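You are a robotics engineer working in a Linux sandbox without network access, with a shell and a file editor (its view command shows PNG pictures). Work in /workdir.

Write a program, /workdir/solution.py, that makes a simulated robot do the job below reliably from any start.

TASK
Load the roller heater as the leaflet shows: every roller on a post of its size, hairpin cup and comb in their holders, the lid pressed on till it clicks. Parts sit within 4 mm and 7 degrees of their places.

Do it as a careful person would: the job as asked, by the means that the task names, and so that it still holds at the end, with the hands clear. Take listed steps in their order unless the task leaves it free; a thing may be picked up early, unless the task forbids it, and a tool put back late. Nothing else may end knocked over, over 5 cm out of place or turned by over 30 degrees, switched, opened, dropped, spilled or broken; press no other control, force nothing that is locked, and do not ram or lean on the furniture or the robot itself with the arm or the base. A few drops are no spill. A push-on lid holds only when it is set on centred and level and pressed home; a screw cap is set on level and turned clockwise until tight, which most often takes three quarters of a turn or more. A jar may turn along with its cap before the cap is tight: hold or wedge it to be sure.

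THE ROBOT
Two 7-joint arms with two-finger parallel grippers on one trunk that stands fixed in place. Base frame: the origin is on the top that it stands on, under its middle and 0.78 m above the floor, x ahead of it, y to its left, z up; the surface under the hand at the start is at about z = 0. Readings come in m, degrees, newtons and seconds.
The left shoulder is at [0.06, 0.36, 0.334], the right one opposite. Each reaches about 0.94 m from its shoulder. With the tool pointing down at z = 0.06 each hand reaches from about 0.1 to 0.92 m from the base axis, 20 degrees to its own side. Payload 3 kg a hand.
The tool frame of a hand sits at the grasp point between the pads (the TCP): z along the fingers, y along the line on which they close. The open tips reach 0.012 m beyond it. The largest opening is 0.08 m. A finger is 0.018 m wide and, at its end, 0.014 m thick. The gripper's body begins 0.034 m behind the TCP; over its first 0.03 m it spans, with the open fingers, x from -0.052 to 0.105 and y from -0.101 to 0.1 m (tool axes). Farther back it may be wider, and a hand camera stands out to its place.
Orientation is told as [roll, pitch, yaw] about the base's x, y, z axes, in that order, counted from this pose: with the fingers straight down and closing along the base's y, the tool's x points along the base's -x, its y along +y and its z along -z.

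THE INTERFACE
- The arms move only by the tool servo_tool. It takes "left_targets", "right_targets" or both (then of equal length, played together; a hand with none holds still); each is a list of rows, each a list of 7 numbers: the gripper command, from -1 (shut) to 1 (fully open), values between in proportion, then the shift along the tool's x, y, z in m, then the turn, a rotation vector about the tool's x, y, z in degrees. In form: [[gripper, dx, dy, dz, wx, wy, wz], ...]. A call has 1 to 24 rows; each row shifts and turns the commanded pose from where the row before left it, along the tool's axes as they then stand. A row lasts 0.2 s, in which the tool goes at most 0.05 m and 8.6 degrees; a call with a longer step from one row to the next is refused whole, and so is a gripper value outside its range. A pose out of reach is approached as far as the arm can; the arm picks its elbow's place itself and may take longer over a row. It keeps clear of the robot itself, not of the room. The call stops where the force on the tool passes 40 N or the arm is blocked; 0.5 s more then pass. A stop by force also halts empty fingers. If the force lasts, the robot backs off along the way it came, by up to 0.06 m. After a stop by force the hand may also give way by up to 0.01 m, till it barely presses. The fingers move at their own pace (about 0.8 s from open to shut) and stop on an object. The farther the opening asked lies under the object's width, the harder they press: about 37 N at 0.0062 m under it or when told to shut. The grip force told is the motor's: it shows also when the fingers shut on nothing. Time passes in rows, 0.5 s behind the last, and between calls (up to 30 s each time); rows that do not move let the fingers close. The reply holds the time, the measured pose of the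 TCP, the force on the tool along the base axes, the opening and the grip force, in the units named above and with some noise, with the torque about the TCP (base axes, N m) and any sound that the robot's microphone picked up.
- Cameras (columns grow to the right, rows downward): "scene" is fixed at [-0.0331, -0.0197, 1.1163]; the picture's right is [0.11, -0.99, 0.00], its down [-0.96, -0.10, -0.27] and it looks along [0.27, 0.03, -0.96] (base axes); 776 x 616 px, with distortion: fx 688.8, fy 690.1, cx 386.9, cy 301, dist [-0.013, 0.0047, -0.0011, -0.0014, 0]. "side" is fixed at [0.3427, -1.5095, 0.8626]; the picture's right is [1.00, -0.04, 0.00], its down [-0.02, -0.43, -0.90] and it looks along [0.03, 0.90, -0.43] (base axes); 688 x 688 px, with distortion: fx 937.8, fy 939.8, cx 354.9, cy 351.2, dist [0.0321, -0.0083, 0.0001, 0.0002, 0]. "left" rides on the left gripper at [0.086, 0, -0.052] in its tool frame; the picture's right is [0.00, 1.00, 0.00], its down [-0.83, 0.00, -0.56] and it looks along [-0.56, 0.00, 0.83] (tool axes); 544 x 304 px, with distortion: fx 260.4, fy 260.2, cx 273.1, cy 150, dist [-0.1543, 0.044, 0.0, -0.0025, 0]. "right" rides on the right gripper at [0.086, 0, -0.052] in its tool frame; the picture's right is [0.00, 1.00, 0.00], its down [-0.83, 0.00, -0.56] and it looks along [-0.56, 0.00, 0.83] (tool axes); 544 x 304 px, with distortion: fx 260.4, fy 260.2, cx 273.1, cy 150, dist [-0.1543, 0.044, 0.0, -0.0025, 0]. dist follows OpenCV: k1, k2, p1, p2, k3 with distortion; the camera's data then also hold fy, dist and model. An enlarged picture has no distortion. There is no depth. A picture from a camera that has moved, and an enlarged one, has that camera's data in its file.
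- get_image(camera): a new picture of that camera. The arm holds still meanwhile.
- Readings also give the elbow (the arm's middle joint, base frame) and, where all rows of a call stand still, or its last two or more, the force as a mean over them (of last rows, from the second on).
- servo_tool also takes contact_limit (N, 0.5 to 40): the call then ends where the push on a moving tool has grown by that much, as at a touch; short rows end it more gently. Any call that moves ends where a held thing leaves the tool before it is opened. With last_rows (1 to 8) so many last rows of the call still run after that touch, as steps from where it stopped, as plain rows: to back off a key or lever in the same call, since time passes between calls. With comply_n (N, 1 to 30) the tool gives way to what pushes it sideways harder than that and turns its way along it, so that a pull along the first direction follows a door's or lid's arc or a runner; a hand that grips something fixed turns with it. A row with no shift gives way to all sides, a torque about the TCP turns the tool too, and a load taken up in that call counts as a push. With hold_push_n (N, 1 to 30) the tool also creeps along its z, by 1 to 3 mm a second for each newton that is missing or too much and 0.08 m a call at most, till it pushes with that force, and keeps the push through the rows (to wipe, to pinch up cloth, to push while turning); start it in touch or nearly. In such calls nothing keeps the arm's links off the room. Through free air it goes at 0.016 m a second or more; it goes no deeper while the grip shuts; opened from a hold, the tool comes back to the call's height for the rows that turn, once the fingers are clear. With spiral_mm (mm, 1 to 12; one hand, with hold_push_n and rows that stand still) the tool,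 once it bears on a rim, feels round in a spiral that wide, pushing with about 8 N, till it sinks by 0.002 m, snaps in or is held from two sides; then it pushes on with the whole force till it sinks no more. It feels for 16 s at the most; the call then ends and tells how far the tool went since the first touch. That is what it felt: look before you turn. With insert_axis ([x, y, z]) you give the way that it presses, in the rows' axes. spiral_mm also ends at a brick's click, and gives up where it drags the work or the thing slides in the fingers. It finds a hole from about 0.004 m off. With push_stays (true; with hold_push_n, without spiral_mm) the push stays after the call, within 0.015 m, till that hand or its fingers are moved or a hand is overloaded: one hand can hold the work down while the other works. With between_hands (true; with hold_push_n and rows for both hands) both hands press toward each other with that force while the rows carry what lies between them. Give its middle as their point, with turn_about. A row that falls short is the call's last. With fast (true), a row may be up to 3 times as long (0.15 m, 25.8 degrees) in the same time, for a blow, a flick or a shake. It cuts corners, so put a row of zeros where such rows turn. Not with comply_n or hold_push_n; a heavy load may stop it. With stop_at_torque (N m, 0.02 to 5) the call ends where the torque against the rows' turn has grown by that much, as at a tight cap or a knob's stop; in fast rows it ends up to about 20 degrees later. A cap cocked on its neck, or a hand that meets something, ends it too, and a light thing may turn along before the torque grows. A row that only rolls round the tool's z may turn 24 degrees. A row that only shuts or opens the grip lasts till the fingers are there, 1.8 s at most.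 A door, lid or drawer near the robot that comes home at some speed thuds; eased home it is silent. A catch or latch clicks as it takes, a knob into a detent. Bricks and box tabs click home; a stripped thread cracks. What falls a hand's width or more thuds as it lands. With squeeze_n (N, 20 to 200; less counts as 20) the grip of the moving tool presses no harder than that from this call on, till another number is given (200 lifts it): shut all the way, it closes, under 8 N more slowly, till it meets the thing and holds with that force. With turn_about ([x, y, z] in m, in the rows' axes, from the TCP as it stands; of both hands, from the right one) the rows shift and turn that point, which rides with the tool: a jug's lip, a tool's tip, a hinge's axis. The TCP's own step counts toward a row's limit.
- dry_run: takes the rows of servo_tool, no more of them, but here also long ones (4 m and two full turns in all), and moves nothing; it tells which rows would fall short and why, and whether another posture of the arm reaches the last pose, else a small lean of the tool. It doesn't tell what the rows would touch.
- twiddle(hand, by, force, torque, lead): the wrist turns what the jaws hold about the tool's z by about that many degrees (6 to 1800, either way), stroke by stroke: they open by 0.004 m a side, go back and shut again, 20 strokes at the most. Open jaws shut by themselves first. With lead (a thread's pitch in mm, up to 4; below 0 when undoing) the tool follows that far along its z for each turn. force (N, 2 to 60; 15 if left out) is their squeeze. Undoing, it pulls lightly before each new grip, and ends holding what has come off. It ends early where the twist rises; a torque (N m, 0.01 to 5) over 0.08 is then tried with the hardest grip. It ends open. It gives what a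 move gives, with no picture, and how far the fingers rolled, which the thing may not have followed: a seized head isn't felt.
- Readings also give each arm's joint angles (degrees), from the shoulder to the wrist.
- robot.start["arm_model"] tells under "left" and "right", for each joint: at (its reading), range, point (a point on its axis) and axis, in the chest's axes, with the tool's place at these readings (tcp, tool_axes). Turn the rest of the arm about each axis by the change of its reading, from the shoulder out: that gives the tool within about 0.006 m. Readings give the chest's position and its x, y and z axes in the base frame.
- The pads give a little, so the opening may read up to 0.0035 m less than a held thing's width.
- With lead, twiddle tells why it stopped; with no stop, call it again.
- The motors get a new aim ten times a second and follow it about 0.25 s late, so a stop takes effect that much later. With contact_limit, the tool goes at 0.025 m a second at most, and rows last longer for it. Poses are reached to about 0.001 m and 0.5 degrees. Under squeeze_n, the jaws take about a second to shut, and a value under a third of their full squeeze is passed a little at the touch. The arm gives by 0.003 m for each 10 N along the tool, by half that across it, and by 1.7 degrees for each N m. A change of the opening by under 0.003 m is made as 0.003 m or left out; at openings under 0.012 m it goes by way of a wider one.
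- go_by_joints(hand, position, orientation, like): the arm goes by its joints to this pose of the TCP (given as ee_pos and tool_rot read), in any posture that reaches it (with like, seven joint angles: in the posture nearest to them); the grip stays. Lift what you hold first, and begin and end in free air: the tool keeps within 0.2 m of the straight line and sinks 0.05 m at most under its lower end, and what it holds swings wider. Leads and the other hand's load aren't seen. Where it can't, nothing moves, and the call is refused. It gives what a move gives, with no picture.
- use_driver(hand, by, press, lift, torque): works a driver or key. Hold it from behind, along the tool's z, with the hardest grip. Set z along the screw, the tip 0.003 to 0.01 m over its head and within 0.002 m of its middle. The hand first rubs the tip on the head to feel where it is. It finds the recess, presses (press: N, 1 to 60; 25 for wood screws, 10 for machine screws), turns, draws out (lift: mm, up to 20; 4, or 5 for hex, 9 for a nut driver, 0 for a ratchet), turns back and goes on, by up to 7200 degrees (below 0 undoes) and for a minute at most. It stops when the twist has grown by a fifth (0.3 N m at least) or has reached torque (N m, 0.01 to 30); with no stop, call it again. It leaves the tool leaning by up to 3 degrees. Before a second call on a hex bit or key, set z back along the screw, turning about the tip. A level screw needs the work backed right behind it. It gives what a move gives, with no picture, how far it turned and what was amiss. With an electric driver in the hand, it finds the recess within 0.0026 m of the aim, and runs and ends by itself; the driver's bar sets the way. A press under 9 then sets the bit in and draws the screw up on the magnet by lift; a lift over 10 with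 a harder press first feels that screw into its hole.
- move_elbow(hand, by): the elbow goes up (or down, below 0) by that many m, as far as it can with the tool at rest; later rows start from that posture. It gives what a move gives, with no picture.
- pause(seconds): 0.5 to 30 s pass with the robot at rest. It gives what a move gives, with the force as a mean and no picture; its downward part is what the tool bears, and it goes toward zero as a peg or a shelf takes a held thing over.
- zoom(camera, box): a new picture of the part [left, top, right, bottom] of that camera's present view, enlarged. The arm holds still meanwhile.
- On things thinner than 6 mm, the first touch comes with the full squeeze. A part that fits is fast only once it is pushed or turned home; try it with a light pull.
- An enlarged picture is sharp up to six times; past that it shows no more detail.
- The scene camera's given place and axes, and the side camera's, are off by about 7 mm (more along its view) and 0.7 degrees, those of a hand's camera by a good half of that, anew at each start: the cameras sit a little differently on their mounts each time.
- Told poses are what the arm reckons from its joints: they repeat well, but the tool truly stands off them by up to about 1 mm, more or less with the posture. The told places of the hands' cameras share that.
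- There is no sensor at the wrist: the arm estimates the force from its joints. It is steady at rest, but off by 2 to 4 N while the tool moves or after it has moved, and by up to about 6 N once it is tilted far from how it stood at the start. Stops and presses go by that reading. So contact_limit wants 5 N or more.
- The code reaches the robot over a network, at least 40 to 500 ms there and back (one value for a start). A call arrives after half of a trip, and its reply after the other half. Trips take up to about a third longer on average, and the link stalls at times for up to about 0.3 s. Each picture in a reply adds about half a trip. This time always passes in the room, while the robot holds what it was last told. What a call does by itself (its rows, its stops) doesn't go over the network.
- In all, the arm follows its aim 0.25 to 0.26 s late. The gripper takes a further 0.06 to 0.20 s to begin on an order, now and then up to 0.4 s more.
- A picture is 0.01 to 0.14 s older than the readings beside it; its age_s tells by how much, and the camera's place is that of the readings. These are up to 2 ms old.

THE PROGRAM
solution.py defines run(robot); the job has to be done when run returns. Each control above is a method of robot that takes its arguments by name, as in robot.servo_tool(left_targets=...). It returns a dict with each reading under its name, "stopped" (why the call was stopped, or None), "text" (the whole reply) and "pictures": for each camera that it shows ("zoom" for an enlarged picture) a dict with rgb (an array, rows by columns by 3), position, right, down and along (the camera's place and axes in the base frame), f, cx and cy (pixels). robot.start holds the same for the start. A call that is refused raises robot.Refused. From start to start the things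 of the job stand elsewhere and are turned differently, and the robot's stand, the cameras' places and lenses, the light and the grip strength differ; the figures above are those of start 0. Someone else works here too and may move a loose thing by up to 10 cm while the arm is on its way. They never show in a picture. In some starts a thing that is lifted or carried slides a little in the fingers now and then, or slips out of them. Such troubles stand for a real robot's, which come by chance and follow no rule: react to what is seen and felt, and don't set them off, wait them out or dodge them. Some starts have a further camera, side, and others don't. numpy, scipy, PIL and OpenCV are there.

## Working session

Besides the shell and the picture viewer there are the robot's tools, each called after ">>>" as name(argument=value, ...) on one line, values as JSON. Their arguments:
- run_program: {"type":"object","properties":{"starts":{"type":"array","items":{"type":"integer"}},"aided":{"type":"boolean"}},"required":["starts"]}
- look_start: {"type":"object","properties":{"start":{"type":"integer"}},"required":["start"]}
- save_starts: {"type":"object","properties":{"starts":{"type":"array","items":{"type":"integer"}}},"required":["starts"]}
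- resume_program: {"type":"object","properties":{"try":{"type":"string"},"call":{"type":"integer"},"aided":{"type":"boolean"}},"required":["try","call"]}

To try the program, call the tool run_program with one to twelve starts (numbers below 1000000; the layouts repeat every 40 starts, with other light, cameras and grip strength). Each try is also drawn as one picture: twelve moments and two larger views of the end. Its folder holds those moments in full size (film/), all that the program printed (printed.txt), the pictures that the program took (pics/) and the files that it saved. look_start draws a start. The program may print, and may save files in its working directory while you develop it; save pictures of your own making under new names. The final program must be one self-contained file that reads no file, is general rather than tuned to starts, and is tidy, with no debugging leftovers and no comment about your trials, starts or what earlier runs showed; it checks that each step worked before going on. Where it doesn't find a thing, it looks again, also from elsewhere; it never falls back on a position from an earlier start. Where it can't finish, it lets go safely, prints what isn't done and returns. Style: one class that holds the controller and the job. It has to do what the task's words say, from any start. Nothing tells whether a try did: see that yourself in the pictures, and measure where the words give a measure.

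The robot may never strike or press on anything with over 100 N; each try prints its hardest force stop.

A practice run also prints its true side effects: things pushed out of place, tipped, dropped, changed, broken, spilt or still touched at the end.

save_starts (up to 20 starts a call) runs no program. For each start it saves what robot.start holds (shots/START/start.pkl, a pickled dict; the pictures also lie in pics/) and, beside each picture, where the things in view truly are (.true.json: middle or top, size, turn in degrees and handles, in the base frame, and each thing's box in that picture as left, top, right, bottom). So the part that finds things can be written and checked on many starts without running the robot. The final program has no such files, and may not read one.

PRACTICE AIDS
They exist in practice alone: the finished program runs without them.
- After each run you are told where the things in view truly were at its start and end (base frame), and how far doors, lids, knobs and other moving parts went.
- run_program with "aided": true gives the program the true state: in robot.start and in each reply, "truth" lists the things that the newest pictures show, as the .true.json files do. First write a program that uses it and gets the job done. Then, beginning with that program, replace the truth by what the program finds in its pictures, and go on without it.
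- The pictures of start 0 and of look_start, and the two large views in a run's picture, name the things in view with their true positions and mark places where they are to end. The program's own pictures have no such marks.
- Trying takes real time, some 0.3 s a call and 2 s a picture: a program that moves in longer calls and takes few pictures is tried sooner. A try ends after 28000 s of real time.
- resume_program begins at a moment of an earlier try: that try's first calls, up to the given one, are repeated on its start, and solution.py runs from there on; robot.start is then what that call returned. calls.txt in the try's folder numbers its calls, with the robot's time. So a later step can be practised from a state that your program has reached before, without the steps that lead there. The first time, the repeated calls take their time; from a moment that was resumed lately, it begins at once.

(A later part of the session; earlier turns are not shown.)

```bash
cd /workdir; cat src/b_vision.py
```

```text
# ---------------------------------------------------------------- what things look like

# Each colour has a mix of red, green and blue in which it stands out, a range of hues and a least saturation.
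COLOURS = {
    "pink": ((0.5, -1, 0.5), (25, 50), 0.33),
    "purple": ((0.3, -1, 0.7), (54, 92), 0.33),
    "teal": ((-1, 0.6, 0.4), (160, 192), 0.45),
    "rose": ((0.75, -1, 0.25), (0, 36), 0.2),
    "trim": ((0.5, -0.9, 0.15), (0, 36), 0.2),
    "red": ((1, -0.7, -0.3), (-25, 25), 0.3),
    "brown": ((1, -0.7, -0.3), (-46, -5), 0.22),
    "green": ((-1, 0.6, 0.4), (130, 230), 0.05),
    "white": ((0.15, 0.15, 0.15), (-90, 270), 0.0),
}
MOUNT_SPREAD = np.repeat([[0.004, 0.008], [0.008, 0.013]], 3, axis=1)
# How far a thing may differ from where it is expected, along and about the three axes (m and radians).
LEVEL = np.array([0.02, 0.02, 1e-4, 1e-4, 1e-4, 0.1])
ON_GROUND = np.array([0.01, 0.01, 0.001, 1e-4, 1e-4, 0.1])
ROLLED = np.array([0.01, 0.01, 0.003, 0.05, 0.05, 0.2])
IN_FINGERS = np.array([0.004, 5e-4, 0.004, 0.005, 0.1, 0.005])
FOUND, SEEN = 0.6, 0.4
HEATER, PAD = SimpleNamespace(kind="heater"), SimpleNamespace(kind="mat")
# Distance, spin and lean of the views of the heater that fit a hand camera's mount.
SIDES = ((0.32, 0, 0), (0.24, 70, -15), (0.3, 180, 15), (0.22, -70, 15), (0.26, 180, -20))
SOLID, BAND, FACE = (0, 0, 0), (0.35, 2, 2), (2, 2, 0.25)


def prism(colour, at, half, corner, low, high, limits=SOLID, hole=False, footless=False):
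    """An upright piece with rounded corners.

    Its side, bottom and top show the colour when they face the eye by more than their limits."""
    half = np.broadcast_to(half, 2)
    count = 4 * int(np.clip(corner / 0.002, 1, 6))
    angles = (np.arange(count) + 0.5) * 2 * np.pi / count
    normals = np.column_stack([np.cos(angles), np.sin(angles)])
    rim = np.sign(normals) * (half - corner) + corner * normals
    for normal in np.array([[1, 0], [0, 1], [-1, 0], [0, -1]]):
        length = np.abs(normal[::-1]) @ half - corner
        steps = np.linspace(-length, length, int(np.ceil(np.sqrt(length / 0.0005))) + 2)[1:-1]
        rim = np.vstack([rim, normal * half + steps[:, None] * normal[::-1]])
        normals = np.vstack([normals, np.tile(normal, (len(steps), 1))])
    rim, normals = (np.pad(flat, ((0, 0), (0, 1))) for flat in (rim + at[:2], -normals if hole else normals))
    return SimpleNamespace(colour=colour, middle=np.array([*at[:2], high]), rim=rim, normals=normals, low=low, high=high,
                           limits=limits, footless=footless, tall=high - low > 0.03)


def roller_look(colour, disc, barrel):
    return [prism(colour, (0, 0), disc, disc, 0.0313, 0.0313, FACE),
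            prism(colour, (0, 0), barrel, barrel, -0.025, 0.0255, BAND)]


LOOKS = {
    "large": roller_look("pink", 0.0137, 0.0188),
    "medium": roller_look("purple", 0.0109, 0.0148),
    "small": roller_look("teal", 0.0083, 0.0112),
    "cup": [prism("rose", (0, 0), 0.0224, 0.0224, -0.021, 0.0228)],
    "comb": [prism("brown", (0, 0), (0.0023, 0.0597), 0.001, -0.005, 0.019, footless=True)],
    "lid": [prism("rose", (0, 0), (0.007, 0.0305), 0.005, 0.038, 0.057),
            prism("rose", (0, 0), (0.0825, 0.131), 0.008, -0.0415, 0.0355)],
    "heater": [prism("red", (-0.086, -0.107), 0.0059, 0.0059, 0.0344, 0.0344, FACE),
               prism("white", (0, 0), BASE[:2], 0.015, 0.008, 0.0315),
               prism("trim", SEATS["comb"][0], (0.0063, 0.064), 0.001, 0.0345, SLOT_TOP),
               prism("trim", SEATS["cup"][0], 0.0273, 0.0273, 0.0415, RING_TOP),
               prism("trim", SEATS["cup"][0], 0.0242, 0.0242, 0.0415, 0.0517, hole=True)],
    "mat": [prism("green", (0, 0), MAT - 0.004, 0.001, 0, 0, FACE)],
}


def contour(kind, frames, eye):
    """Where the colours of a thing end as seen from the eye: points, outward directions, which of them show, pieces."""
    eye = apply(back(frames[..., :3, :3]), eye - frames[..., :3, 3])[..., None, :]
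    edges = []
    for index, piece in enumerate(LOOKS[kind]):
        for height, cap, limit in ((piece.low, -Z, piece.limits[1]), (piece.high, Z, piece.limits[2]))[piece.footless:]:
            points = piece.rim + height * Z
            sight = unit(eye - points)
            side = dot(sight, piece.normals) > piece.limits[0]
            edges.append((points, np.cross(Z, piece.normals), np.where(side[..., None], cap, piece.normals),
                          side != (sight @ cap > limit), index))
        if piece.tall:
            ray, inward = (piece.rim - eye) * [1, 1, 0], piece.middle - eye
            bearing = np.cross(inward, ray)[..., 2] / (dot(inward, ray) + 1e-12)
            ends = np.repeat(np.stack([bearing.argmin(-1), bearing.argmax(-1)], -1), 5, -1)
            points = piece.rim[ends] + np.tile(np.linspace(piece.low, piece.high, 7)[1:-1], 2)[:, None] * Z
            beside = (dot(ray, piece.normals) < 0).any(-1, keepdims=True) & (np.abs(unit(eye - points)[..., 2]) < 0.92)
            edges.append((points, Z, piece.rim[ends] - piece.middle * [1, 1, 0], beside, index))
    points, tangents, outward = (np.concatenate([np.broadcast_to(edge[k], edge[3].shape + (3,)) for edge in edges], -2)
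                                 for k in range(3))
    across = unit(np.cross(tangents, eye - points))
    across *= np.sign(dot(across, outward))[..., None]
    return (place_points(frames, points), across @ back(frames[..., :3, :3]), np.concatenate([e[3] for e in edges], -1),
            np.concatenate([np.full(edge[3].shape[-1], edge[4]) for edge in edges]))


def mixes(kind):
    return np.array([COLOURS[piece.colour][0] for piece in LOOKS[kind]])


def has_colour(rgb, colour):
    _, (first, last), least = COLOURS[colour]
    red, green, blue = np.moveaxis(np.log(rgb + 6), -1, 0)
    hue = np.degrees(np.arctan2(blue - green, red - green))
    return ((hue - first) % 360 <= last - first) & (np.hypot(red - green, blue - green) >= least)


def tint(rgb, colour):
    return rgb @ COLOURS[colour][0] / (rgb.mean(-1) + 15)


def pixels(view, points):
    """Where points lie in a picture."""
    local = (points - view.frame[:3, 3]) @ view.frame[:3, :3]
    x, y = (local[..., k] / np.maximum(local[..., 2], 1e-3) for k in (0, 1))
    k1, k2, p1, p2, k3 = view.dist
    r2 = np.minimum(x * x + y * y, 3)
    gain = 1 + r2 * (k1 + r2 * (k2 + r2 * k3))
    x, y = np.clip(x, -3, 3), np.clip(y, -3, 3)
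    bent = [x * gain + 2 * p1 * x * y + p2 * (r2 + 2 * x * x), y * gain + p1 * (r2 + 2 * y * y) + 2 * p2 * x * y]
    return np.stack(bent, -1) * view.focus + view.centre


def colours_at(view, points):
    """The picture's colours at points, and whether these lie inside it."""
    spots = pixels(view, points).astype(np.float32)
    rgb = cv2.remap(view.rgb, spots.reshape(len(spots), -1, 2), None, cv2.INTER_LINEAR, borderMode=cv2.BORDER_REPLICATE)
    inside = ((spots > 1) & (spots < np.array(view.rgb.shape[1::-1]) - 2)).all(-1)
    return rgb.reshape(points.shape) / view.white, inside


def hidden(eye, points, balls):
    """Which points lie behind one of the spheres."""
    rays, centres = points - eye, balls[:, :3] - eye
    depth = unit(rays) @ centres.T
    return ((dot(centres, centres) - depth ** 2 < balls[:, 3] ** 2) & (depth > balls[:, 3] + 0.01)
            & (depth < norm(rays, axis=1)[:, None])).any(1)


def edge_marks(view, kind, frames, offset):
    """For each contour point of a thing at these frames: how well the picture bears it out, and the colour within."""
    points, across, shown, pieces = contour(kind, frames, view.frame[:3, 3])
    offset = np.maximum(offset, 1.2 * norm(points - view.frame[:3, 3], axis=-1, keepdims=True) / view.focus[0])
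    (inner, inside), (outer, _) = (colours_at(view, points + sign * offset * across) for sign in (-1, 1))
    contrast = dot(inner - outer, mixes(kind)[pieces]) / ((inner + outer).mean(-1) / 2 + 15)
    return SimpleNamespace(points=points, shown=shown, inside=inside, pieces=pieces, inner=inner,
                           marks=np.clip(contrast / 0.08 - 0.5, 0, 1))


def edge_matches(view, kind, frame, reach, balls):
    """Contour points of a thing, each with the plane through the eye in which the picture shows that edge."""
    eye, step = view.frame[:3, 3], 0.00035
    points, across, shown, pieces = contour(kind, frame, eye)
    offsets = step * np.arange(-int(reach / step) - 6, int(reach / step) + 7)
    rgb, inside = colours_at(view, points[:, None] + offsets[:, None] * across[:, None])
    blur = max(2.0, 0.7 * norm(frame[:3, 3] - eye) / view.focus[0] / step)
    drop = -2.5 * blur * gaussian_filter1d(dot(rgb, mixes(kind)[pieces][:, None]), blur, order=1, mode="nearest")
    contrast = drop / (gaussian_filter1d(rgb.mean(-1), 2 * blur, mode="nearest") + 15)
    peaks = (drop > np.roll(drop, 1, 1)) & (drop >= np.roll(drop, -1, 1)) & (np.abs(offsets) <= reach) & inside
    merit = peaks * (contrast > 0.06) * np.minimum(contrast, 0.3) * (1 - 0.6 * np.abs(offsets) / reach)
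    good = np.flatnonzero(shown & (merit.max(1) > 0) & ~hidden(eye, points, balls))
    k = merit[good].argmax(1)
    before, at, after = (drop[good, k + i] for i in (-1, 0, 1))
    found = offsets[k] + step * (after - before) / (2 * (2 * at - before - after))
    ray = unit(points[good] + found[:, None] * across[good] - eye)
    return points[good], unit(across[good] - ray * dot(ray, across[good])[:, None]), pieces[good]


def rests(kind):
    """The ways in which a thing may stand or lie: frames over a spot on the ground, and the height of its colour there."""
    first = LOOKS[kind][0].middle
    if kind == "heater":
        return [([spun(angle) @ pose(first * [-1, -1, 0]) for angle in range(0, 360, 3)], first[2])]
    radius, _, height = HALF[kind]
    ways = [([spun(angle) @ pose(height * Z) for angle in (range(0, 180, 3) if kind in FLAT else [0])], height + first[2])]
    if kind in ROLLERS:
        ways.append(([spun(angle) @ pose(radius * Z) @ spun(90, Y) for angle in range(0, 180, 10)], 2 * radius))
    return ways


def likely_frames(view, kind, ground, count):
    """The frames over a grid of ground spots at which a picture most likely shows a thing of this kind."""
    piece, found = LOOKS[kind][0], []
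    window = int(np.clip(np.ptp(piece.rim[:, 0]) / 0.003, 1, 15)) | 1
    for frames, height in rests(kind):
        rgb, inside = colours_at(view, ground + height * Z)
        mask = (has_colour(rgb, piece.colour) & inside).astype(float)
        near, far = uniform_filter(mask, window), uniform_filter(mask, 3 * window + 4)
        seeds = ground[near > 0.35][np.argsort((far - near)[near > 0.35])[:min(1500, 24000 // len(frames))]]
        if not len(seeds):
            continue
        scores = []
        for frame in frames:
            placed = np.tile(frame, (len(seeds), 1, 1))
            placed[:, :3, 3] += seeds
            edge = edge_marks(view, kind, placed, 0.005 if kind in ("lid", "heater") else 0.0025)
            scores.append((edge.marks * edge.shown * edge.inside).sum(1) / np.maximum(edge.shown.sum(1), 1))
        best, turns = np.max(scores, 0), np.argmax(scores, 0)
        for _ in range(count):
            i = best.argmax()
            if best[i] > 0.25:
                found.append(moved(frames[turns[i]], seeds[i]))
                best[norm(seeds - seeds[i], axis=1) < 0.012] = 0
    return found


def nudge(change):
    return pose(change[:3], Rotation.from_rotvec(change[3:]).as_matrix())
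```

```bash
cd /workdir; cat src/c_motion.py
```

```text
class RollerLoader:
    """Finds the heater and its parts, plans clear arm motions and loads the parts one by one."""

    def __init__(self, robot):
        self.robot = robot
        self.state = dict(robot.start)
        self.arms = {hand: make_arm(robot.start, hand) for hand in HANDS}
        self.feet = [block(np.eye(4), arm.points[0], 0.077, 0.077, 0.12, True) for arm in self.arms.values()]
        self.feet.append(block(np.eye(4), (0, 0), 0.055, 0.055, 0.12, True))
        self.opening = {hand: 0.08 for hand in HANDS}
        self.aim = {hand: self.tool(hand) for hand in HANDS}
        self.load = {hand: None for hand in HANDS}
        self.mounts = {camera: np.eye(4) for camera in ("scene", *HANDS)}
        self.whites = {camera: np.ones(3) for camera in self.mounts}
        self.heater = None
        self.mat = None
        self.things = []
        self.prepared = False
        self.written_off = 0
        self.setbacks = 0
        self.clicked = False
        self.random = np.random.default_rng(0)

    # ------------------------------------------------------------ readings and plain moves

    def joints(self, hand):
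        return np.radians(self.state[hand + "_joint angles"])

    def tool(self, hand):
        rot = Rotation.from_euler("xyz", self.state[hand + "_tool_rot"], degrees=True).as_matrix()
        return pose(self.state[hand + "_ee_pos"], rot) @ DOWN

    def width(self, hand):
        return self.state[hand + "_gripper_width"]

    def call(self, control, **arguments):
        try:
            reply = getattr(self.robot, control)(**arguments)
        except self.robot.Refused as refusal:
            raise Setback(f"{control} was refused: {refusal}") from None
        self.state.update(reply)
        self.clicked |= any("heard" in line and ("snap" in line or "click" in line)
                            for line in reply["text"].splitlines())
        return reply

    def rows(self, hand, goal, step):
        """Rows that take the tool straight to the goal."""
        grip = float(np.clip(self.opening[hand] / 0.04 - 1, -1, 1))
        distance, angle = apart(self.aim[hand], goal)
        aims = [between(self.aim[hand], goal, part) for part in np.linspace(0, 1, int(max(distance / step, angle / 6)) + 2)]
        changes = [inv(a) @ b for a, b in zip(aims, aims[1:])]
        return [[grip, *change[:3, 3].tolist(), *np.degrees(rotvec(change[:3, :3])).tolist()] for change in changes]

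    def servo(self, hand, goal, step=0.025, **options):
        """Moves the tool straight to the goal; tells why it stopped, or None."""
        rows, stopped = self.rows(hand, goal, step), None
        while rows and not stopped:
            stopped = self.call("servo_tool", **{hand + "_targets": rows[:24]}, **options)["stopped"]
            rows = rows[24:]
        arrived = not stopped and apart(self.tool(hand), goal)[0] < 0.004
        self.aim[hand] = goal if arrived else self.tool(hand)
        return stopped

    def move(self, hand, goal, step=0.025, **options):
        """A straight move that has to arrive."""
        stopped = self.servo(hand, goal, step, **options)
        distance, angle = apart(self.tool(hand), goal)
        if stopped or distance > 0.004 or angle > 2.5:
            raise Setback(f"the {hand} hand ended {distance * 1000:.0f} mm from its goal ({stopped})")

    def grip(self, hand, opening, **options):
        if abs(opening - self.opening[hand]) > 1e-4:
            self.opening[hand] = opening
            self.servo(hand, self.aim[hand], **options)

    def reachable(self, hand, goal):
        return "fall short" not in self.call("dry_run", **{hand + "_targets": self.rows(hand, goal, 0.04)})["text"]

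    # ------------------------------------------------------------ clearance

    def solids(self, without=(), surround=True):
        """Everything that stands in the room, but for the given things and what the hands hold."""
        if self.heater is None:
            return [block(np.eye(4), (1.15, 0), 1.0, 2.0, 0.3)]
        without = [*without, *(load.thing for load in self.load.values() if load)]
        solids = heater_solids(self.heater)
        for thing in self.things:
            if not any(thing is other for other in without):
                solids += thing_solids(thing.kind, thing.frame)
        # The table and the mat are sunk a little, so that fingers may come close to them.
        solids += [(pose([0, 0, -1.008]), np.array([3.0, 3.0, 1.0]), False),
                   (self.mat @ pose([0, 0, -0.058]), np.array([MAT[0], MAT[1], 0.05]), False)]
        if surround:
            # The leaflet leans back behind the mat; the iron and an open case stand beside it.
            sheet = self.mat @ pose([0.185, 0, -MAT_TOP]) @ spun(15, Y) @ pose([0.05, 0, 0.13])
            solids += [(sheet, np.array([0.05, 0.5, 0.145]), False), block(self.mat, (0.11, -0.6), 0.15, 0.135, 0.08),
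                       block(self.mat, (0.13, -0.6), 0.13, 0.1, 0.155), block(self.mat, (0.1, -0.8), 0.25, 0.18, 0.2),
                       block(self.mat, (0.3, -0.9), 0.1, 0.28, 0.46), block(self.mat, (0.65, 0), 0.2, 2.0, 1.5)]
        return solids

    def body(self, hand, q, opening, load=None):
        """Spheres over the arm, the hand and its load: centres, radii and the links they ride on."""
        arm = self.arms[hand]
        frames = link_frames(arm, q)
        balls = hand_spheres(opening)
        riders = np.full(len(balls), 7)
        if load:
            extra = placed_spheres(load.thing.kind, load.grip)
            balls = np.vstack([balls, extra])
            riders = np.r_[riders, np.full(len(extra), 8)]
        links = frames[..., arm.link, :, :]
        centres = np.concatenate([apply(links[..., :3, :3], arm.centres) + links[..., :3, 3],
                                  place_points(frames[..., 7, :, :] @ arm.tool, balls[:, :3])], -2)
        return centres, np.r_[arm.radii, balls[:, 3]], np.r_[arm.link, riders]

    def guarded(self, centres, radii):
        """Below zero where the robot would refuse to bring a hand so near to its own feet."""
        room = gap(centres, radii, self.feet) - 0.031
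        return np.where(room > 0, 1.0, room)

    def clearance(self, hand, q, solids, load=None, opening=None, mates=None, bare=False):
        """For each posture of the other arm and each of this one, the least gap to the room and to the robot.

        With bare, the hand's own gap to the room is left to the caller."""
        other = OTHER[hand]
        centres, radii, link = self.body(hand, q, self.opening[hand] if opening is None else opening, load)
        outer, end, upper = link >= 3, link >= 6, (link == 1) | (link == 2)
        exposed = outer & (link < 7) if bare else outer
        own = norm(centres[:, end, None] - centres[:, None, upper], axis=-1) - radii[end, None] - radii[upper]
        least = np.min([gap(centres[:, exposed], radii[exposed], solids), own.min((1, 2)) - 0.01,
                        self.guarded(centres[:, link == 7], radii[link == 7]),
                        sphere_gap(centres[:, outer], radii[outer], MAST[:, :3], MAST[:, 3] + 0.01),
                        sphere_gap(centres[:, end], radii[end], centres[0, link == 0], radii[link == 0] + 0.005)], 0)
        gaps = []
        for mate in [self.joints(other)] if mates is None else mates:
            others, sizes, links = self.body(other, mate, 0.04)
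            sizes = sizes + np.select([links == 0, links < 7], [0.01, 0.025], -0.005)
            gaps.append(np.minimum(least, sphere_gap(centres[:, outer], radii[outer], others, sizes)))
        return np.array(gaps)

    def hand_gap(self, tools, opening, solids):
        balls = hand_spheres(opening)
        centres, radii = place_points(tools, balls[:, :3]), balls[:, 3]
        return np.min([gap(centres, radii, solids), sphere_gap(centres, radii, MAST[:, :3], MAST[:, 3]),
                       self.guarded(centres, radii)], 0)

    def approach(self, hand, goal, above, solids, mates, limit=np.inf):
        """The best posture from which the tool goes straight from above to the goal, with one for the other arm."""
        arm, best = self.arms[hand], None
        q = postures(arm, goal) if limit > 0.5 else np.empty((0, 7))
        q = q[effort(arm, q) < limit]
        if not len(q):
            return None
        q = q[np.argsort(effort(arm, q))[:30]]
        strain, room = effort(arm, q), self.clearance(hand, q, solids, None, 0.04, mates, True).max(0)
        cost = strain + 50 * np.maximum(0, 0.03 - room)
        for i in [i for i in np.argsort(cost) if room[i] > 0][:9:2]:
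            path = follow(arm, q[i], above) if cost[i] < limit else None
            if path is None:
                continue
            rooms = self.clearance(hand, path, solids, None, 0.04, mates, True).min(1)
            costs = strain[i] + 50 * np.maximum(0, 0.03 - rooms) + 0.3 * (np.arange(len(mates)) > 0)
            k = np.where(rooms > 0, costs, np.inf).argmin()
            if rooms[k] > 0 and costs[k] < limit:
                best = SimpleNamespace(hand=hand, goal=goal, above=above, q=path[-1], low=q[i], mate=mates[k],
                                       cost=costs[k], room=rooms[k])
                limit = best.cost - 0.3
        return best

    # ------------------------------------------------------------ moves through free air

    def route(self, hand, goal):
        """Postures by which the arm gets to the goal posture without touching anything."""
        arm, load, solids = self.arms[hand], self.load[hand], self.solids()
        ends = np.array([self.joints(hand), goal])
        slack = self.clearance(hand, ends, solids, load)[0] - 0.002
        if slack[1] < -0.008:
            raise Setback(f"the {hand} arm has no room where it is to go")
        level = load and load.thing.kind in ("cup", "lid")

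        def clear(q):
            need = np.minimum(0.02, (slack + 0.04 * cdist(q, ends)).min(1))
            free = (self.clearance(hand, q, solids, load)[0] >= need) & (limit_room(arm, q) > 0.02)
            return free & ((tool_pose(arm, q) @ load.grip)[:, 2, 2] > np.cos(np.radians(20))) if level else free

        def passable(a, b):
            return clear(np.linspace(a, b, int(np.abs(b - a).max() / 0.04) + 2)).all()

        if passable(*ends):
            return [goal]
        stops = [READY]
        for q, shift in product([*ends, ends.mean(0)], (0.04, 0.08, 0.14)):
            tool = tool_pose(arm, q)
            paths = (follow(arm, q, aim) for aim in (moved(tool, shift * Z), tool @ pose(-shift * Z)))
            stops += [path[-1] for path in paths if path is not None]
        mixes = self.random.dirichlet(np.full(len(stops), 0.15), 150) @ np.array(stops)
        stops = np.vstack([stops, mixes + self.random.normal(0, 1, (150, 7)) * np.linspace(0, 0.5, 150)[:, None]])
        stops = np.vstack([ends, stops[clear(stops)]])
        lengths, checked = cdist(stops, stops) + 0.4, set()
        for _ in range(600):
            before = dijkstra(lengths, indices=1, return_predecessors=True)[1]
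            path = [0]
            while before[path[-1]] >= 0:
                path.append(before[path[-1]])
            if len(path) == 1:
                break
            for a, b in sorted(set(zip(path, path[1:])) - checked, key=min):
                if not passable(stops[a], stops[b]):
                    lengths[a, b] = lengths[b, a] = np.inf
                    break
                checked.add((a, b))
            else:
                return list(stops[path[1:]])
        raise Setback(f"no clear way for the {hand} arm")

    def swing_to(self, hand, end):
        """Goes straight by the joints to a posture; tells whether the robot took that on."""
        trace = tool_pose(self.arms[hand], np.linspace(self.joints(hand), end, 15))
        aim, trace = trace[-1], trace[:, :3, 3]
        bulge = norm(trace - np.linspace(trace[0], trace[-1], 15), axis=1).max()
        if bulge > 0.17 or trace[:, 2].min() < min(trace[0, 2], trace[-1, 2]) - 0.04:
            return False
        angles = Rotation.from_matrix((aim @ DOWN)[:3, :3]).as_euler("xyz", degrees=True)
        try:
            stopped = self.call("go_by_joints", hand=hand, position=aim[:3, 3].tolist(), orientation=angles.tolist(),
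                                like=np.degrees(end).tolist())["stopped"]
        except Setback:
            return False
        arrived = not stopped and apart(self.tool(hand), aim)[0] < 0.01
        self.aim[hand] = aim if arrived else self.tool(hand)
        if not arrived:
            raise Setback(f"the {hand} arm was stopped on its way ({stopped})")
        return True

    def leg(self, hand, begin, end):
        """One leg of a route. If the robot declines it, it is halved, and once it is short, steered by the tool."""
        if self.swing_to(hand, end):
            return
        if np.abs(end - begin).max() > 0.25:
            self.leg(hand, begin, (begin + end) / 2)
            self.leg(hand, (begin + end) / 2, end)
        else:
            self.move(hand, tool_pose(self.arms[hand], end))

    def travel(self, hand, goal):
        if np.abs(goal - self.joints(hand)).max() > 0.03:
            for stop in self.route(hand, goal):
                self.leg(hand, self.joints(hand), stop)
                self.check_load(hand)

    def arrange(self, hand, goal, mate):
        """Brings the other arm to the posture mate and then this one to its goal."""
        other = OTHER[hand]
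        if np.abs(mate - self.joints(other)).max() > 0.03:
            beside = norm((self.tool(hand)[:3, 3] - self.arms[other].points[0])[:2]) < 0.3
            if beside or self.clearance(other, np.linspace(self.joints(other), mate, 20), []).min() < 0.01:
                self.travel(hand, READY)
            self.travel(other, mate)
        self.travel(hand, goal)

    def check_load(self, hand):
        load = self.load[hand]
        if load and self.width(hand) < load.width - max(0.0025, 0.3 * load.width):
            self.load[hand] = None
            raise Setback(f"the {load.thing.kind} part slipped out of the {hand} hand")
```

```bash
cd /workdir; cat src/d_plan.py src/f_job.py
```

```text
    # ------------------------------------------------------------ planning grasps and placings

    def best_way(self, hands, tools, costs, opening, solids, heights, least_gap):
        """The best way to bring a hand straight down to one of the tool poses, or None.

        After setbacks chance has a say, so that another way is tried."""
        tools, best, bar = np.array(tools), None, np.inf
        room = np.min([self.hand_gap(moved(tools, lift * Z), opening, solids) for lift in (0, 0.01, 0.025, 0.05)], 0)
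        costs = costs + tightness(room)
        ranks = costs[:, None] + self.random.uniform(0, self.setbacks, (len(tools), len(hands)))
        order = [divmod(k, len(hands)) for k in np.argsort(ranks, None, "stable") if room[k // len(hands)] > least_gap]
        for i, h in order[:500]:
            for lower, height in enumerate(heights):
                above, rank = moved(tools[i], height * Z), ranks[i, h] + 0.5 * lower
                mates = [self.joints(OTHER[hands[h]]), *PARKS] if self.load[hands[h]] else PARKS
                plan = self.approach(hands[h], tools[i], above, solids, mates, bar - rank)
                if plan:
                    best, bar = plan, plan.cost + rank - 0.2
                    best.index, best.gap, best.cost = i, room[i], plan.cost + costs[i]
                    break
        return best

    def pick(self, thing, grasps, without=(), surround=True):
        """The best way to take the thing with one of the grasps, or None."""
        if not grasps:
            return None
        frames, costs = (np.array(column) for column in zip(*grasps))
        opening = span(thing.kind, frames[0]) + 0.016
        solids = self.solids([thing, *without], surround)
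        plan = self.best_way(HANDS, thing.frame @ frames, costs, opening, solids, (0.11, 0.075, 0.05), 0.002)
        if plan:
            plan.thing, plan.grasp, plan.opening, plan.clear_of = thing, frames[plan.index], opening, None
        return plan

    def seat_frame(self, kind, index):
        return self.heater @ pose(np.add(SEATS[kind][index], HALF[kind][2] * Z))

    def free_seats(self, kind):
        taken = {thing.seat for thing in self.things if thing.kind == kind}
        return [index for index in range(len(SEATS[kind])) if index not in taken]

    def seat_choices(self, kind, grip):
        """Free seats, turns and heights of release for a held thing, with the tool's poses and their costs."""
        spins = (0, 180) if kind in FLAT else range(0, 360, 15)
        lean = np.degrees(np.arccos(np.clip(-grip[2, 2], -1, 1)))
        choices = list(product(self.free_seats(kind), spins, RELEASE.get(kind, (0, 0.012)))) if lean < 52 else []
        tools = [moved(self.seat_frame(kind, seat), lift * Z) @ spun(spin) @ inv(grip) for seat, spin, lift in choices]
        return choices, np.array(tools), np.array([0.5 * seat + 250 * lift + lean / 12 for seat, _, lift in choices])

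    def seating(self, hand):
        """The best way to bring what the hand holds to a free seat, or None."""
        thing, grip = self.load[hand].thing, self.load[hand].grip
        choices, tools, costs = self.seat_choices(thing.kind, grip)
        height = CARRY_HEIGHT - MAT_TOP - SEATS[thing.kind][0][2]
        opening = self.load[hand].width + 0.006
        plan = choices and self.best_way([hand], tools, costs, opening, self.solids(), (height,), 0.001)
        if plan:
            plan.seat, plan.spin, plan.lift = choices[plan.index]
        return plan

    def rated_grasps(self, thing):
        """Grasps with the cost of what follows: going to the seat, passing the thing on, or setting it down."""
        kind, solids, extras, rated = thing.kind, self.solids([thing]), {}, []
        for grasp, cost in grasps_on(kind, thing.frame):
            grip = settled(kind, inv(grasp))
            key = tuple(np.round(grip[:3, 2:], 3).ravel())
            if key not in extras:
                _, tools, costs = self.seat_choices(kind, grip)
                room = self.hand_gap(tools, span(kind, grasp) + 0.006, solids) if len(tools) else costs
                extras[key] = min([*(costs + tightness(room))[room > 0.003],
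                                   *(PASSING_COST + extra for _, extra in takeovers(kind, inv(grip))),
                                   np.inf if kind in FLAT else DETOUR_COST])
            if extras[key] < np.inf:
                rated.append((grasp, cost + extras[key]))
        return rated

    def choose(self, things):
        """A way to take one of the things, or else to take away something that is in the way."""
        choices = [(thing, self.rated_grasps(thing)) for thing in things]
        choices += [(thing, lengthwise_grasps(thing.kind, thing.frame)) for thing in things]
        for surround in (True, False):
            best = None
            for thing, grasps in choices:
                plan = self.pick(thing, grasps, (), surround)
                if plan and plan.cost < EASY:
                    return plan
                best = plan if plan and (not best or plan.cost < best.cost) else best
            for (thing, grasps), other in product(choices, self.things):
                near = apart(thing.frame, other.frame)[0] < 0.1 + HALF[other.kind][0]
                if near and other.seat is None and other is not thing and other.kind != "comb":
                    extra = PASSING_COST if other.kind == "lid" else DETOUR_COST
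                    wanted = self.pick(thing, grasps, [other], surround)
                    if wanted and (not best or wanted.cost + extra < best.cost):
                        plan = self.pick(other, grasps_on(other.kind, other.frame), (), surround)
                        if plan:
                            best, plan.clear_of, plan.cost = plan, wanted, wanted.cost + extra
            if best:
                return best
        raise Setback(f"no way to take the {things[0].kind} part")

    def meeting(self, giver):
        """The best postures of both arms for passing the load to the other hand, or None."""
        taker, solids = OTHER[giver], self.solids()
        grasp = inv(self.load[giver].grip)
        tops = sorted(takeovers(self.load[giver].thing.kind, grasp), key=lambda top: top[1])[:8]
        choices, best = [], None
        for top, extra in tops * (240 // max(len(tops), 1)):
            # The two tools form a V, which is headed, tilted and placed at random.
            up = -unit(grasp[:3, 2] + top[:3, 2] - 0.05 * grasp[:3, 0])
            side = unit(np.cross(up, grasp[:3, 2] - top[:3, 2]))
            vee = pose(np.zeros(3), np.column_stack([np.cross(side, up), side, up]))
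            x, y, z, heading, tilt, roll = self.random.uniform([-0.07, -0.15, 0.18, 0, -30, -15],
                                                               [0.02, 0.15, 0.26, 360, 30, 15])
            frame = pose([self.mat[0, 3] + x, y, z]) @ spun(heading) @ spun(tilt, Y) @ spun(roll, X) @ inv(vee)
            if self.hand_gap(frame @ np.array([grasp, top]), 0.05, solids).min() > 0.02:
                strains = [effort(self.arms[hand], postures(self.arms[hand], frame @ tool)).min(initial=99)
                           for hand, tool in ((giver, grasp), (taker, top))]
                choices.append((sum(strains) + extra, extra, frame, top))
        for bound, extra, frame, top in sorted(choices, key=lambda choice: choice[0])[:100]:
            if bound > (best.cost - 0.3 if best else 99):
                break
            offer = self.approach(giver, frame @ grasp, frame @ grasp @ pose(-0.07 * Z), solids, [PARK])
            take = offer and self.approach(taker, frame @ top, frame @ top @ pose(-0.07 * Z), solids, [offer.low])
            if take and (not best or offer.cost + take.cost + extra < best.cost):
                ways_out = [self.clearance(a.hand, np.linspace(a.q, PARK, 30), solids, None, 0.05, [b.low]).min()
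                            for a, b in ((offer, take), (take, offer))]
                if min(ways_out) > 0.01:
                    best = SimpleNamespace(offer=offer, take=take, top=top, cost=offer.cost + take.cost + extra)
        return best

    def resting(self, hand):
        """The best way to set the load down on a free part of the mat, or None."""
        load, solids = self.load[hand], self.solids()
        kind, old = load.thing.kind, load.thing.frame
        axis = np.sign(old[2, 2]) * Z if abs(old[2, 2]) > 0.7 else unit(old[:3, 2] * [1, 1, 0])
        rest = pose(np.zeros(3), Rotation.align_vectors([axis], [old[:3, 2]])[0].as_matrix() @ old[:3, :3])
        height = HALF[kind][2] if axis[2] else HALF[kind][0]
        spots = np.array([self.mat @ pose([x, y, height]) @ rest
                          for x, y in product(np.linspace(-0.105, 0.09, 14), np.linspace(-0.39, 0.39, 40))])
        balls = thing_spheres(kind)
        centres = place_points(spots, balls[:, :3])
        room = gap(centres, balls[:, 3], [solid for solid in solids if solid[0][2, 3] > 0])
        room = np.minimum(room, gap(centres, balls[:, 3], self.feet) - 0.05)
        room[(np.abs(place_points(inv(self.mat), centres)[..., :2]) > MAT).any((1, 2))] = 0
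        if load.clear_of:
            wanted = hand_spheres(load.clear_of.opening)
            for tool in (load.clear_of.goal, moved(load.clear_of.goal, 0.04 * Z)):
                room = np.minimum(room, sphere_gap(centres, balls[:, 3], place_points(tool, wanted[:, :3]), wanted[:, 3]))
        costs = 4 * norm(spots[:, :3, 3] - old[:3, 3], axis=1) - 60 * np.minimum(room, 0.02 if kind == "lid" else 0.08)
        best = [i for i in np.argsort(costs) if room[i] > 0.008][:60]
        if not best:
            return None
        spins = [0] if kind == "lid" else range(0, 360, 30)
        frames = np.array([pose(spots[i, :3, 3]) @ spun(spin) @ pose((0, 0, 0), spots[i, :3, :3])
                           for i in best for spin in spins])
        costs = np.repeat(costs[best], len(spins))
        if not axis[2]:
            again = frames @ pose(-0.019 * Z) @ from_above(kind, frames[0])
            costs = costs + tightness(self.hand_gap(again, 2 * height + 0.016, solids))
        heights = (0.03,) if kind == "lid" else (0.08, 0.05)
        return self.best_way([hand], frames @ inv(load.grip), costs, load.width + 0.012, solids, heights, 0.002)

    # ------------------------------------------------------------ handling

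    def close_on(self, hand, thing, grasp, opening):
        """Shuts the fingers and checks that they hold the thing."""
        self.grip(hand, 0, squeeze_n=SQUEEZE.get(thing.kind, 40))
        if abs(self.width(hand) - span(thing.kind, grasp) + 0.0005) > 0.003:
            self.grip(hand, opening)
            raise Setback(f"the {hand} hand did not get hold of the {thing.kind} part")
        self.load[hand] = SimpleNamespace(thing=thing, grip=settled(thing.kind, inv(self.tool(hand)) @ thing.frame),
                                          width=self.width(hand), clear_of=None, passed=False)

    def release(self, hand, room):
        """Opens the fingers by that much and goes up."""
        load, self.load[hand] = self.load[hand], None
        load.thing.frame = self.tool(hand) @ load.grip
        self.grip(hand, min(0.08, load.width + room))
        self.move(hand, moved(self.tool(hand), 0.05 * Z))

    def take(self, plan):
        """Looks at the thing from close by, grips it and lifts it."""
        hand, thing = plan.hand, plan.thing
        self.grip(hand, plan.opening)
        self.arrange(hand, plan.q, plan.mate)
        views = [self.look(hand)]
        self.sight(thing, views, required=False)
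        if not self.reachable(hand, thing.frame @ plan.grasp):
            raise Setback(f"the {hand} hand does not reach the {thing.kind} part")
        self.move(hand, moved(thing.frame @ plan.grasp, 0.04 * Z))
        self.sight(thing, views + [self.look(hand)])
        goal = thing.frame @ plan.grasp
        if self.hand_gap(goal, plan.opening, self.solids([thing], False)) < 0:
            raise Setback(f"no room for the fingers at the {thing.kind} part")
        self.move(hand, moved(goal, 0.025 * Z))
        self.move(hand, goal, contact_limit=10)
        self.close_on(hand, thing, plan.grasp, plan.opening)
        self.load[hand].clear_of = plan.clear_of
        height = 0.03 if thing.kind == "lid" and plan.clear_of else plan.above[2, 3] - plan.goal[2, 3]
        self.move(hand, moved(goal, height * Z))
        self.check_load(hand)

    def hand_over(self, meeting):
        """Passes the load to the other hand, which takes it by its top."""
        giver, taker = meeting.offer.hand, meeting.take.hand
        load = self.load[giver]
        opening = span(load.thing.kind, meeting.top) + 0.016
        self.arrange(giver, meeting.offer.low, PARK)
        self.grip(taker, opening)
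        self.travel(taker, meeting.take.q)
        try:
            self.sight_load(giver, [self.look(taker), self.look(giver)])
            load.thing.frame = self.tool(giver) @ load.grip
            goal = load.thing.frame @ meeting.top
            self.move(taker, goal @ pose(-0.03 * Z))
            self.check_load(giver)
            self.move(taker, goal, contact_limit=10)
            self.close_on(taker, load.thing, meeting.top, opening)
        except Setback:
            self.servo(taker, meeting.take.above)
            raise
        self.load[giver], self.load[taker].passed = None, True
        self.grip(giver, load.width + 0.016)
        self.move(giver, meeting.offer.above)
        self.servo(taker, goal @ pose(-0.03 * Z))
        self.travel(giver, PARK)

    def set_down(self, hand):
        plan = self.resting(hand)
        if not plan:
            raise Setback(f"no free place for the {self.load[hand].thing.kind} part")
        self.arrange(hand, plan.q, plan.mate)
        self.move(hand, moved(plan.goal, 0.015 * Z))
        self.servo(hand, moved(plan.goal, -0.004 * Z), step=0.005, contact_limit=6)
        self.check_load(hand)
        self.release(hand, 0.012)

    def seat(self, plan):
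        """Lowers the load into its seat until it rests there, and lets it go."""
        hand, load = plan.hand, self.load[plan.hand]
        kind = load.thing.kind
        self.arrange(hand, plan.q, plan.mate)
        view = self.look(hand)
        self.sight_heater([view])
        self.sight_load(hand, [view])
        goal = self.seat_frame(kind, plan.seat) @ spun(plan.spin) @ inv(load.grip)
        self.move(hand, moved(goal, (self.tool(hand)[2, 3] - goal[2, 3]) * Z))
        self.check_load(hand)
        self.servo(hand, moved(goal, (ENTRY.get(kind, 0.044) + 0.008) * Z), contact_limit=7)
        self.clicked = False
        self.servo(hand, moved(goal, (plan.lift or -0.004) * Z), step=0.005, contact_limit=7)
        self.check_load(hand)
        left = self.tool(hand)[2, 3] - goal[2, 3] - plan.lift
        if left > 0.006:
            raise Setback(f"the {kind} part stopped {left * 1000:.0f} mm above its seat")
        if kind == "lid":
            self.press_home(hand)
        load.thing.seat = plan.seat
        self.release(hand, 0.006)
        load.thing.frame = self.seat_frame(kind, plan.seat)

    def press_home(self, hand):
        """Presses the lid down, harder and harder, until it clicks."""
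        for force in (12, 18, 24, 30, 30):
            if not self.clicked:
                self.call("servo_tool", **{hand + "_targets": self.rows(hand, self.aim[hand], 1) * 7}, hold_push_n=force)
                self.aim[hand] = self.tool(hand)
        if not self.clicked:
            self.servo(hand, moved(self.tool(hand), -0.014 * Z), step=0.001)
        if not self.clicked:
            raise Setback("the lid did not click")

    def deliver(self, hand):
        """Takes the next step with what the hand holds."""
        load = self.load[hand]
        plan = not load.clear_of and self.seating(hand)
        easy = plan and plan.cost < EASY
        meeting = not (easy or load.clear_of or load.passed) and self.meeting(hand)
        if meeting:
            self.hand_over(meeting)
        elif plan and (plan.cost < EASY + DETOUR_COST or load.thing.kind in FLAT):
            self.seat(plan)
        else:
            self.set_down(hand)

    def withdraw(self):
        """Lifts a hand that is down among the things."""
        for hand in HANDS:
            tool, load = self.tool(hand), self.load[hand]
            lowest = (tool @ load.grip)[2, 3] - HALF[load.thing.kind][2] if load else tool[2, 3] - 0.02
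            if lowest < CARRY_HEIGHT - 0.005:
                self.servo(hand, moved(tool, (CARRY_HEIGHT - lowest) * Z))

    def park(self, posture=PARK):
        for hand in sorted(HANDS, key=lambda hand: self.tool(hand)[2, 3]):
            self.travel(hand, posture)

    # ------------------------------------------------------------ the job

    def step(self):
        """Does the next step of the job; tells whether there was one."""
        if not self.prepared:
            self.prepare()
        for hand in HANDS:
            if self.load[hand]:
                self.deliver(hand)
                return True
        self.park()
        self.survey()
        kind = next((thing.kind for kind in SEATS for thing in self.things if thing.kind == kind and thing.seat is None), None)
        if kind is None:
            return False
        loose = [thing for thing in self.things if thing.kind == kind and thing.seat is None]
        standing = [thing for thing in loose if thing.frame[2, 2] > 0.7]
        if not standing:
            loose = [loose[self.setbacks % len(loose)]]
            self.inspect(loose[0])
        self.take(self.choose(standing or loose))
        return True

    def let_go(self):
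        """Sets down whatever a hand still holds and takes both hands away."""
        for hand in HANDS:
            try:
                if self.load[hand]:
                    self.set_down(hand)
                self.travel(hand, PARK)
            except Setback as setback:
                print(f"Setback: {setback}")

    def run(self):
        for hand in HANDS:
            self.servo(hand, moved(self.tool(hand), [-0.08, 0, 0.1]), 0.045)
        seated = 0
        while self.setbacks < 8 and self.state["time_s"] < TIME_LIMIT:
            try:
                if not self.step():
                    break
            except Setback as setback:
                print(f"Setback: {setback}")
                self.setbacks += 1
                self.withdraw()
            if sum(thing.seat is not None for thing in self.things) > seated:
                seated, self.setbacks = seated + 1, 0
        self.let_go()
        undone = [f"{kind} ({len(self.free_seats(kind))})" for kind in SEATS if self.free_seats(kind)]
        print("Not loaded: " + ", ".join(undone) if undone else "The heater is loaded and its lid has clicked.")
```

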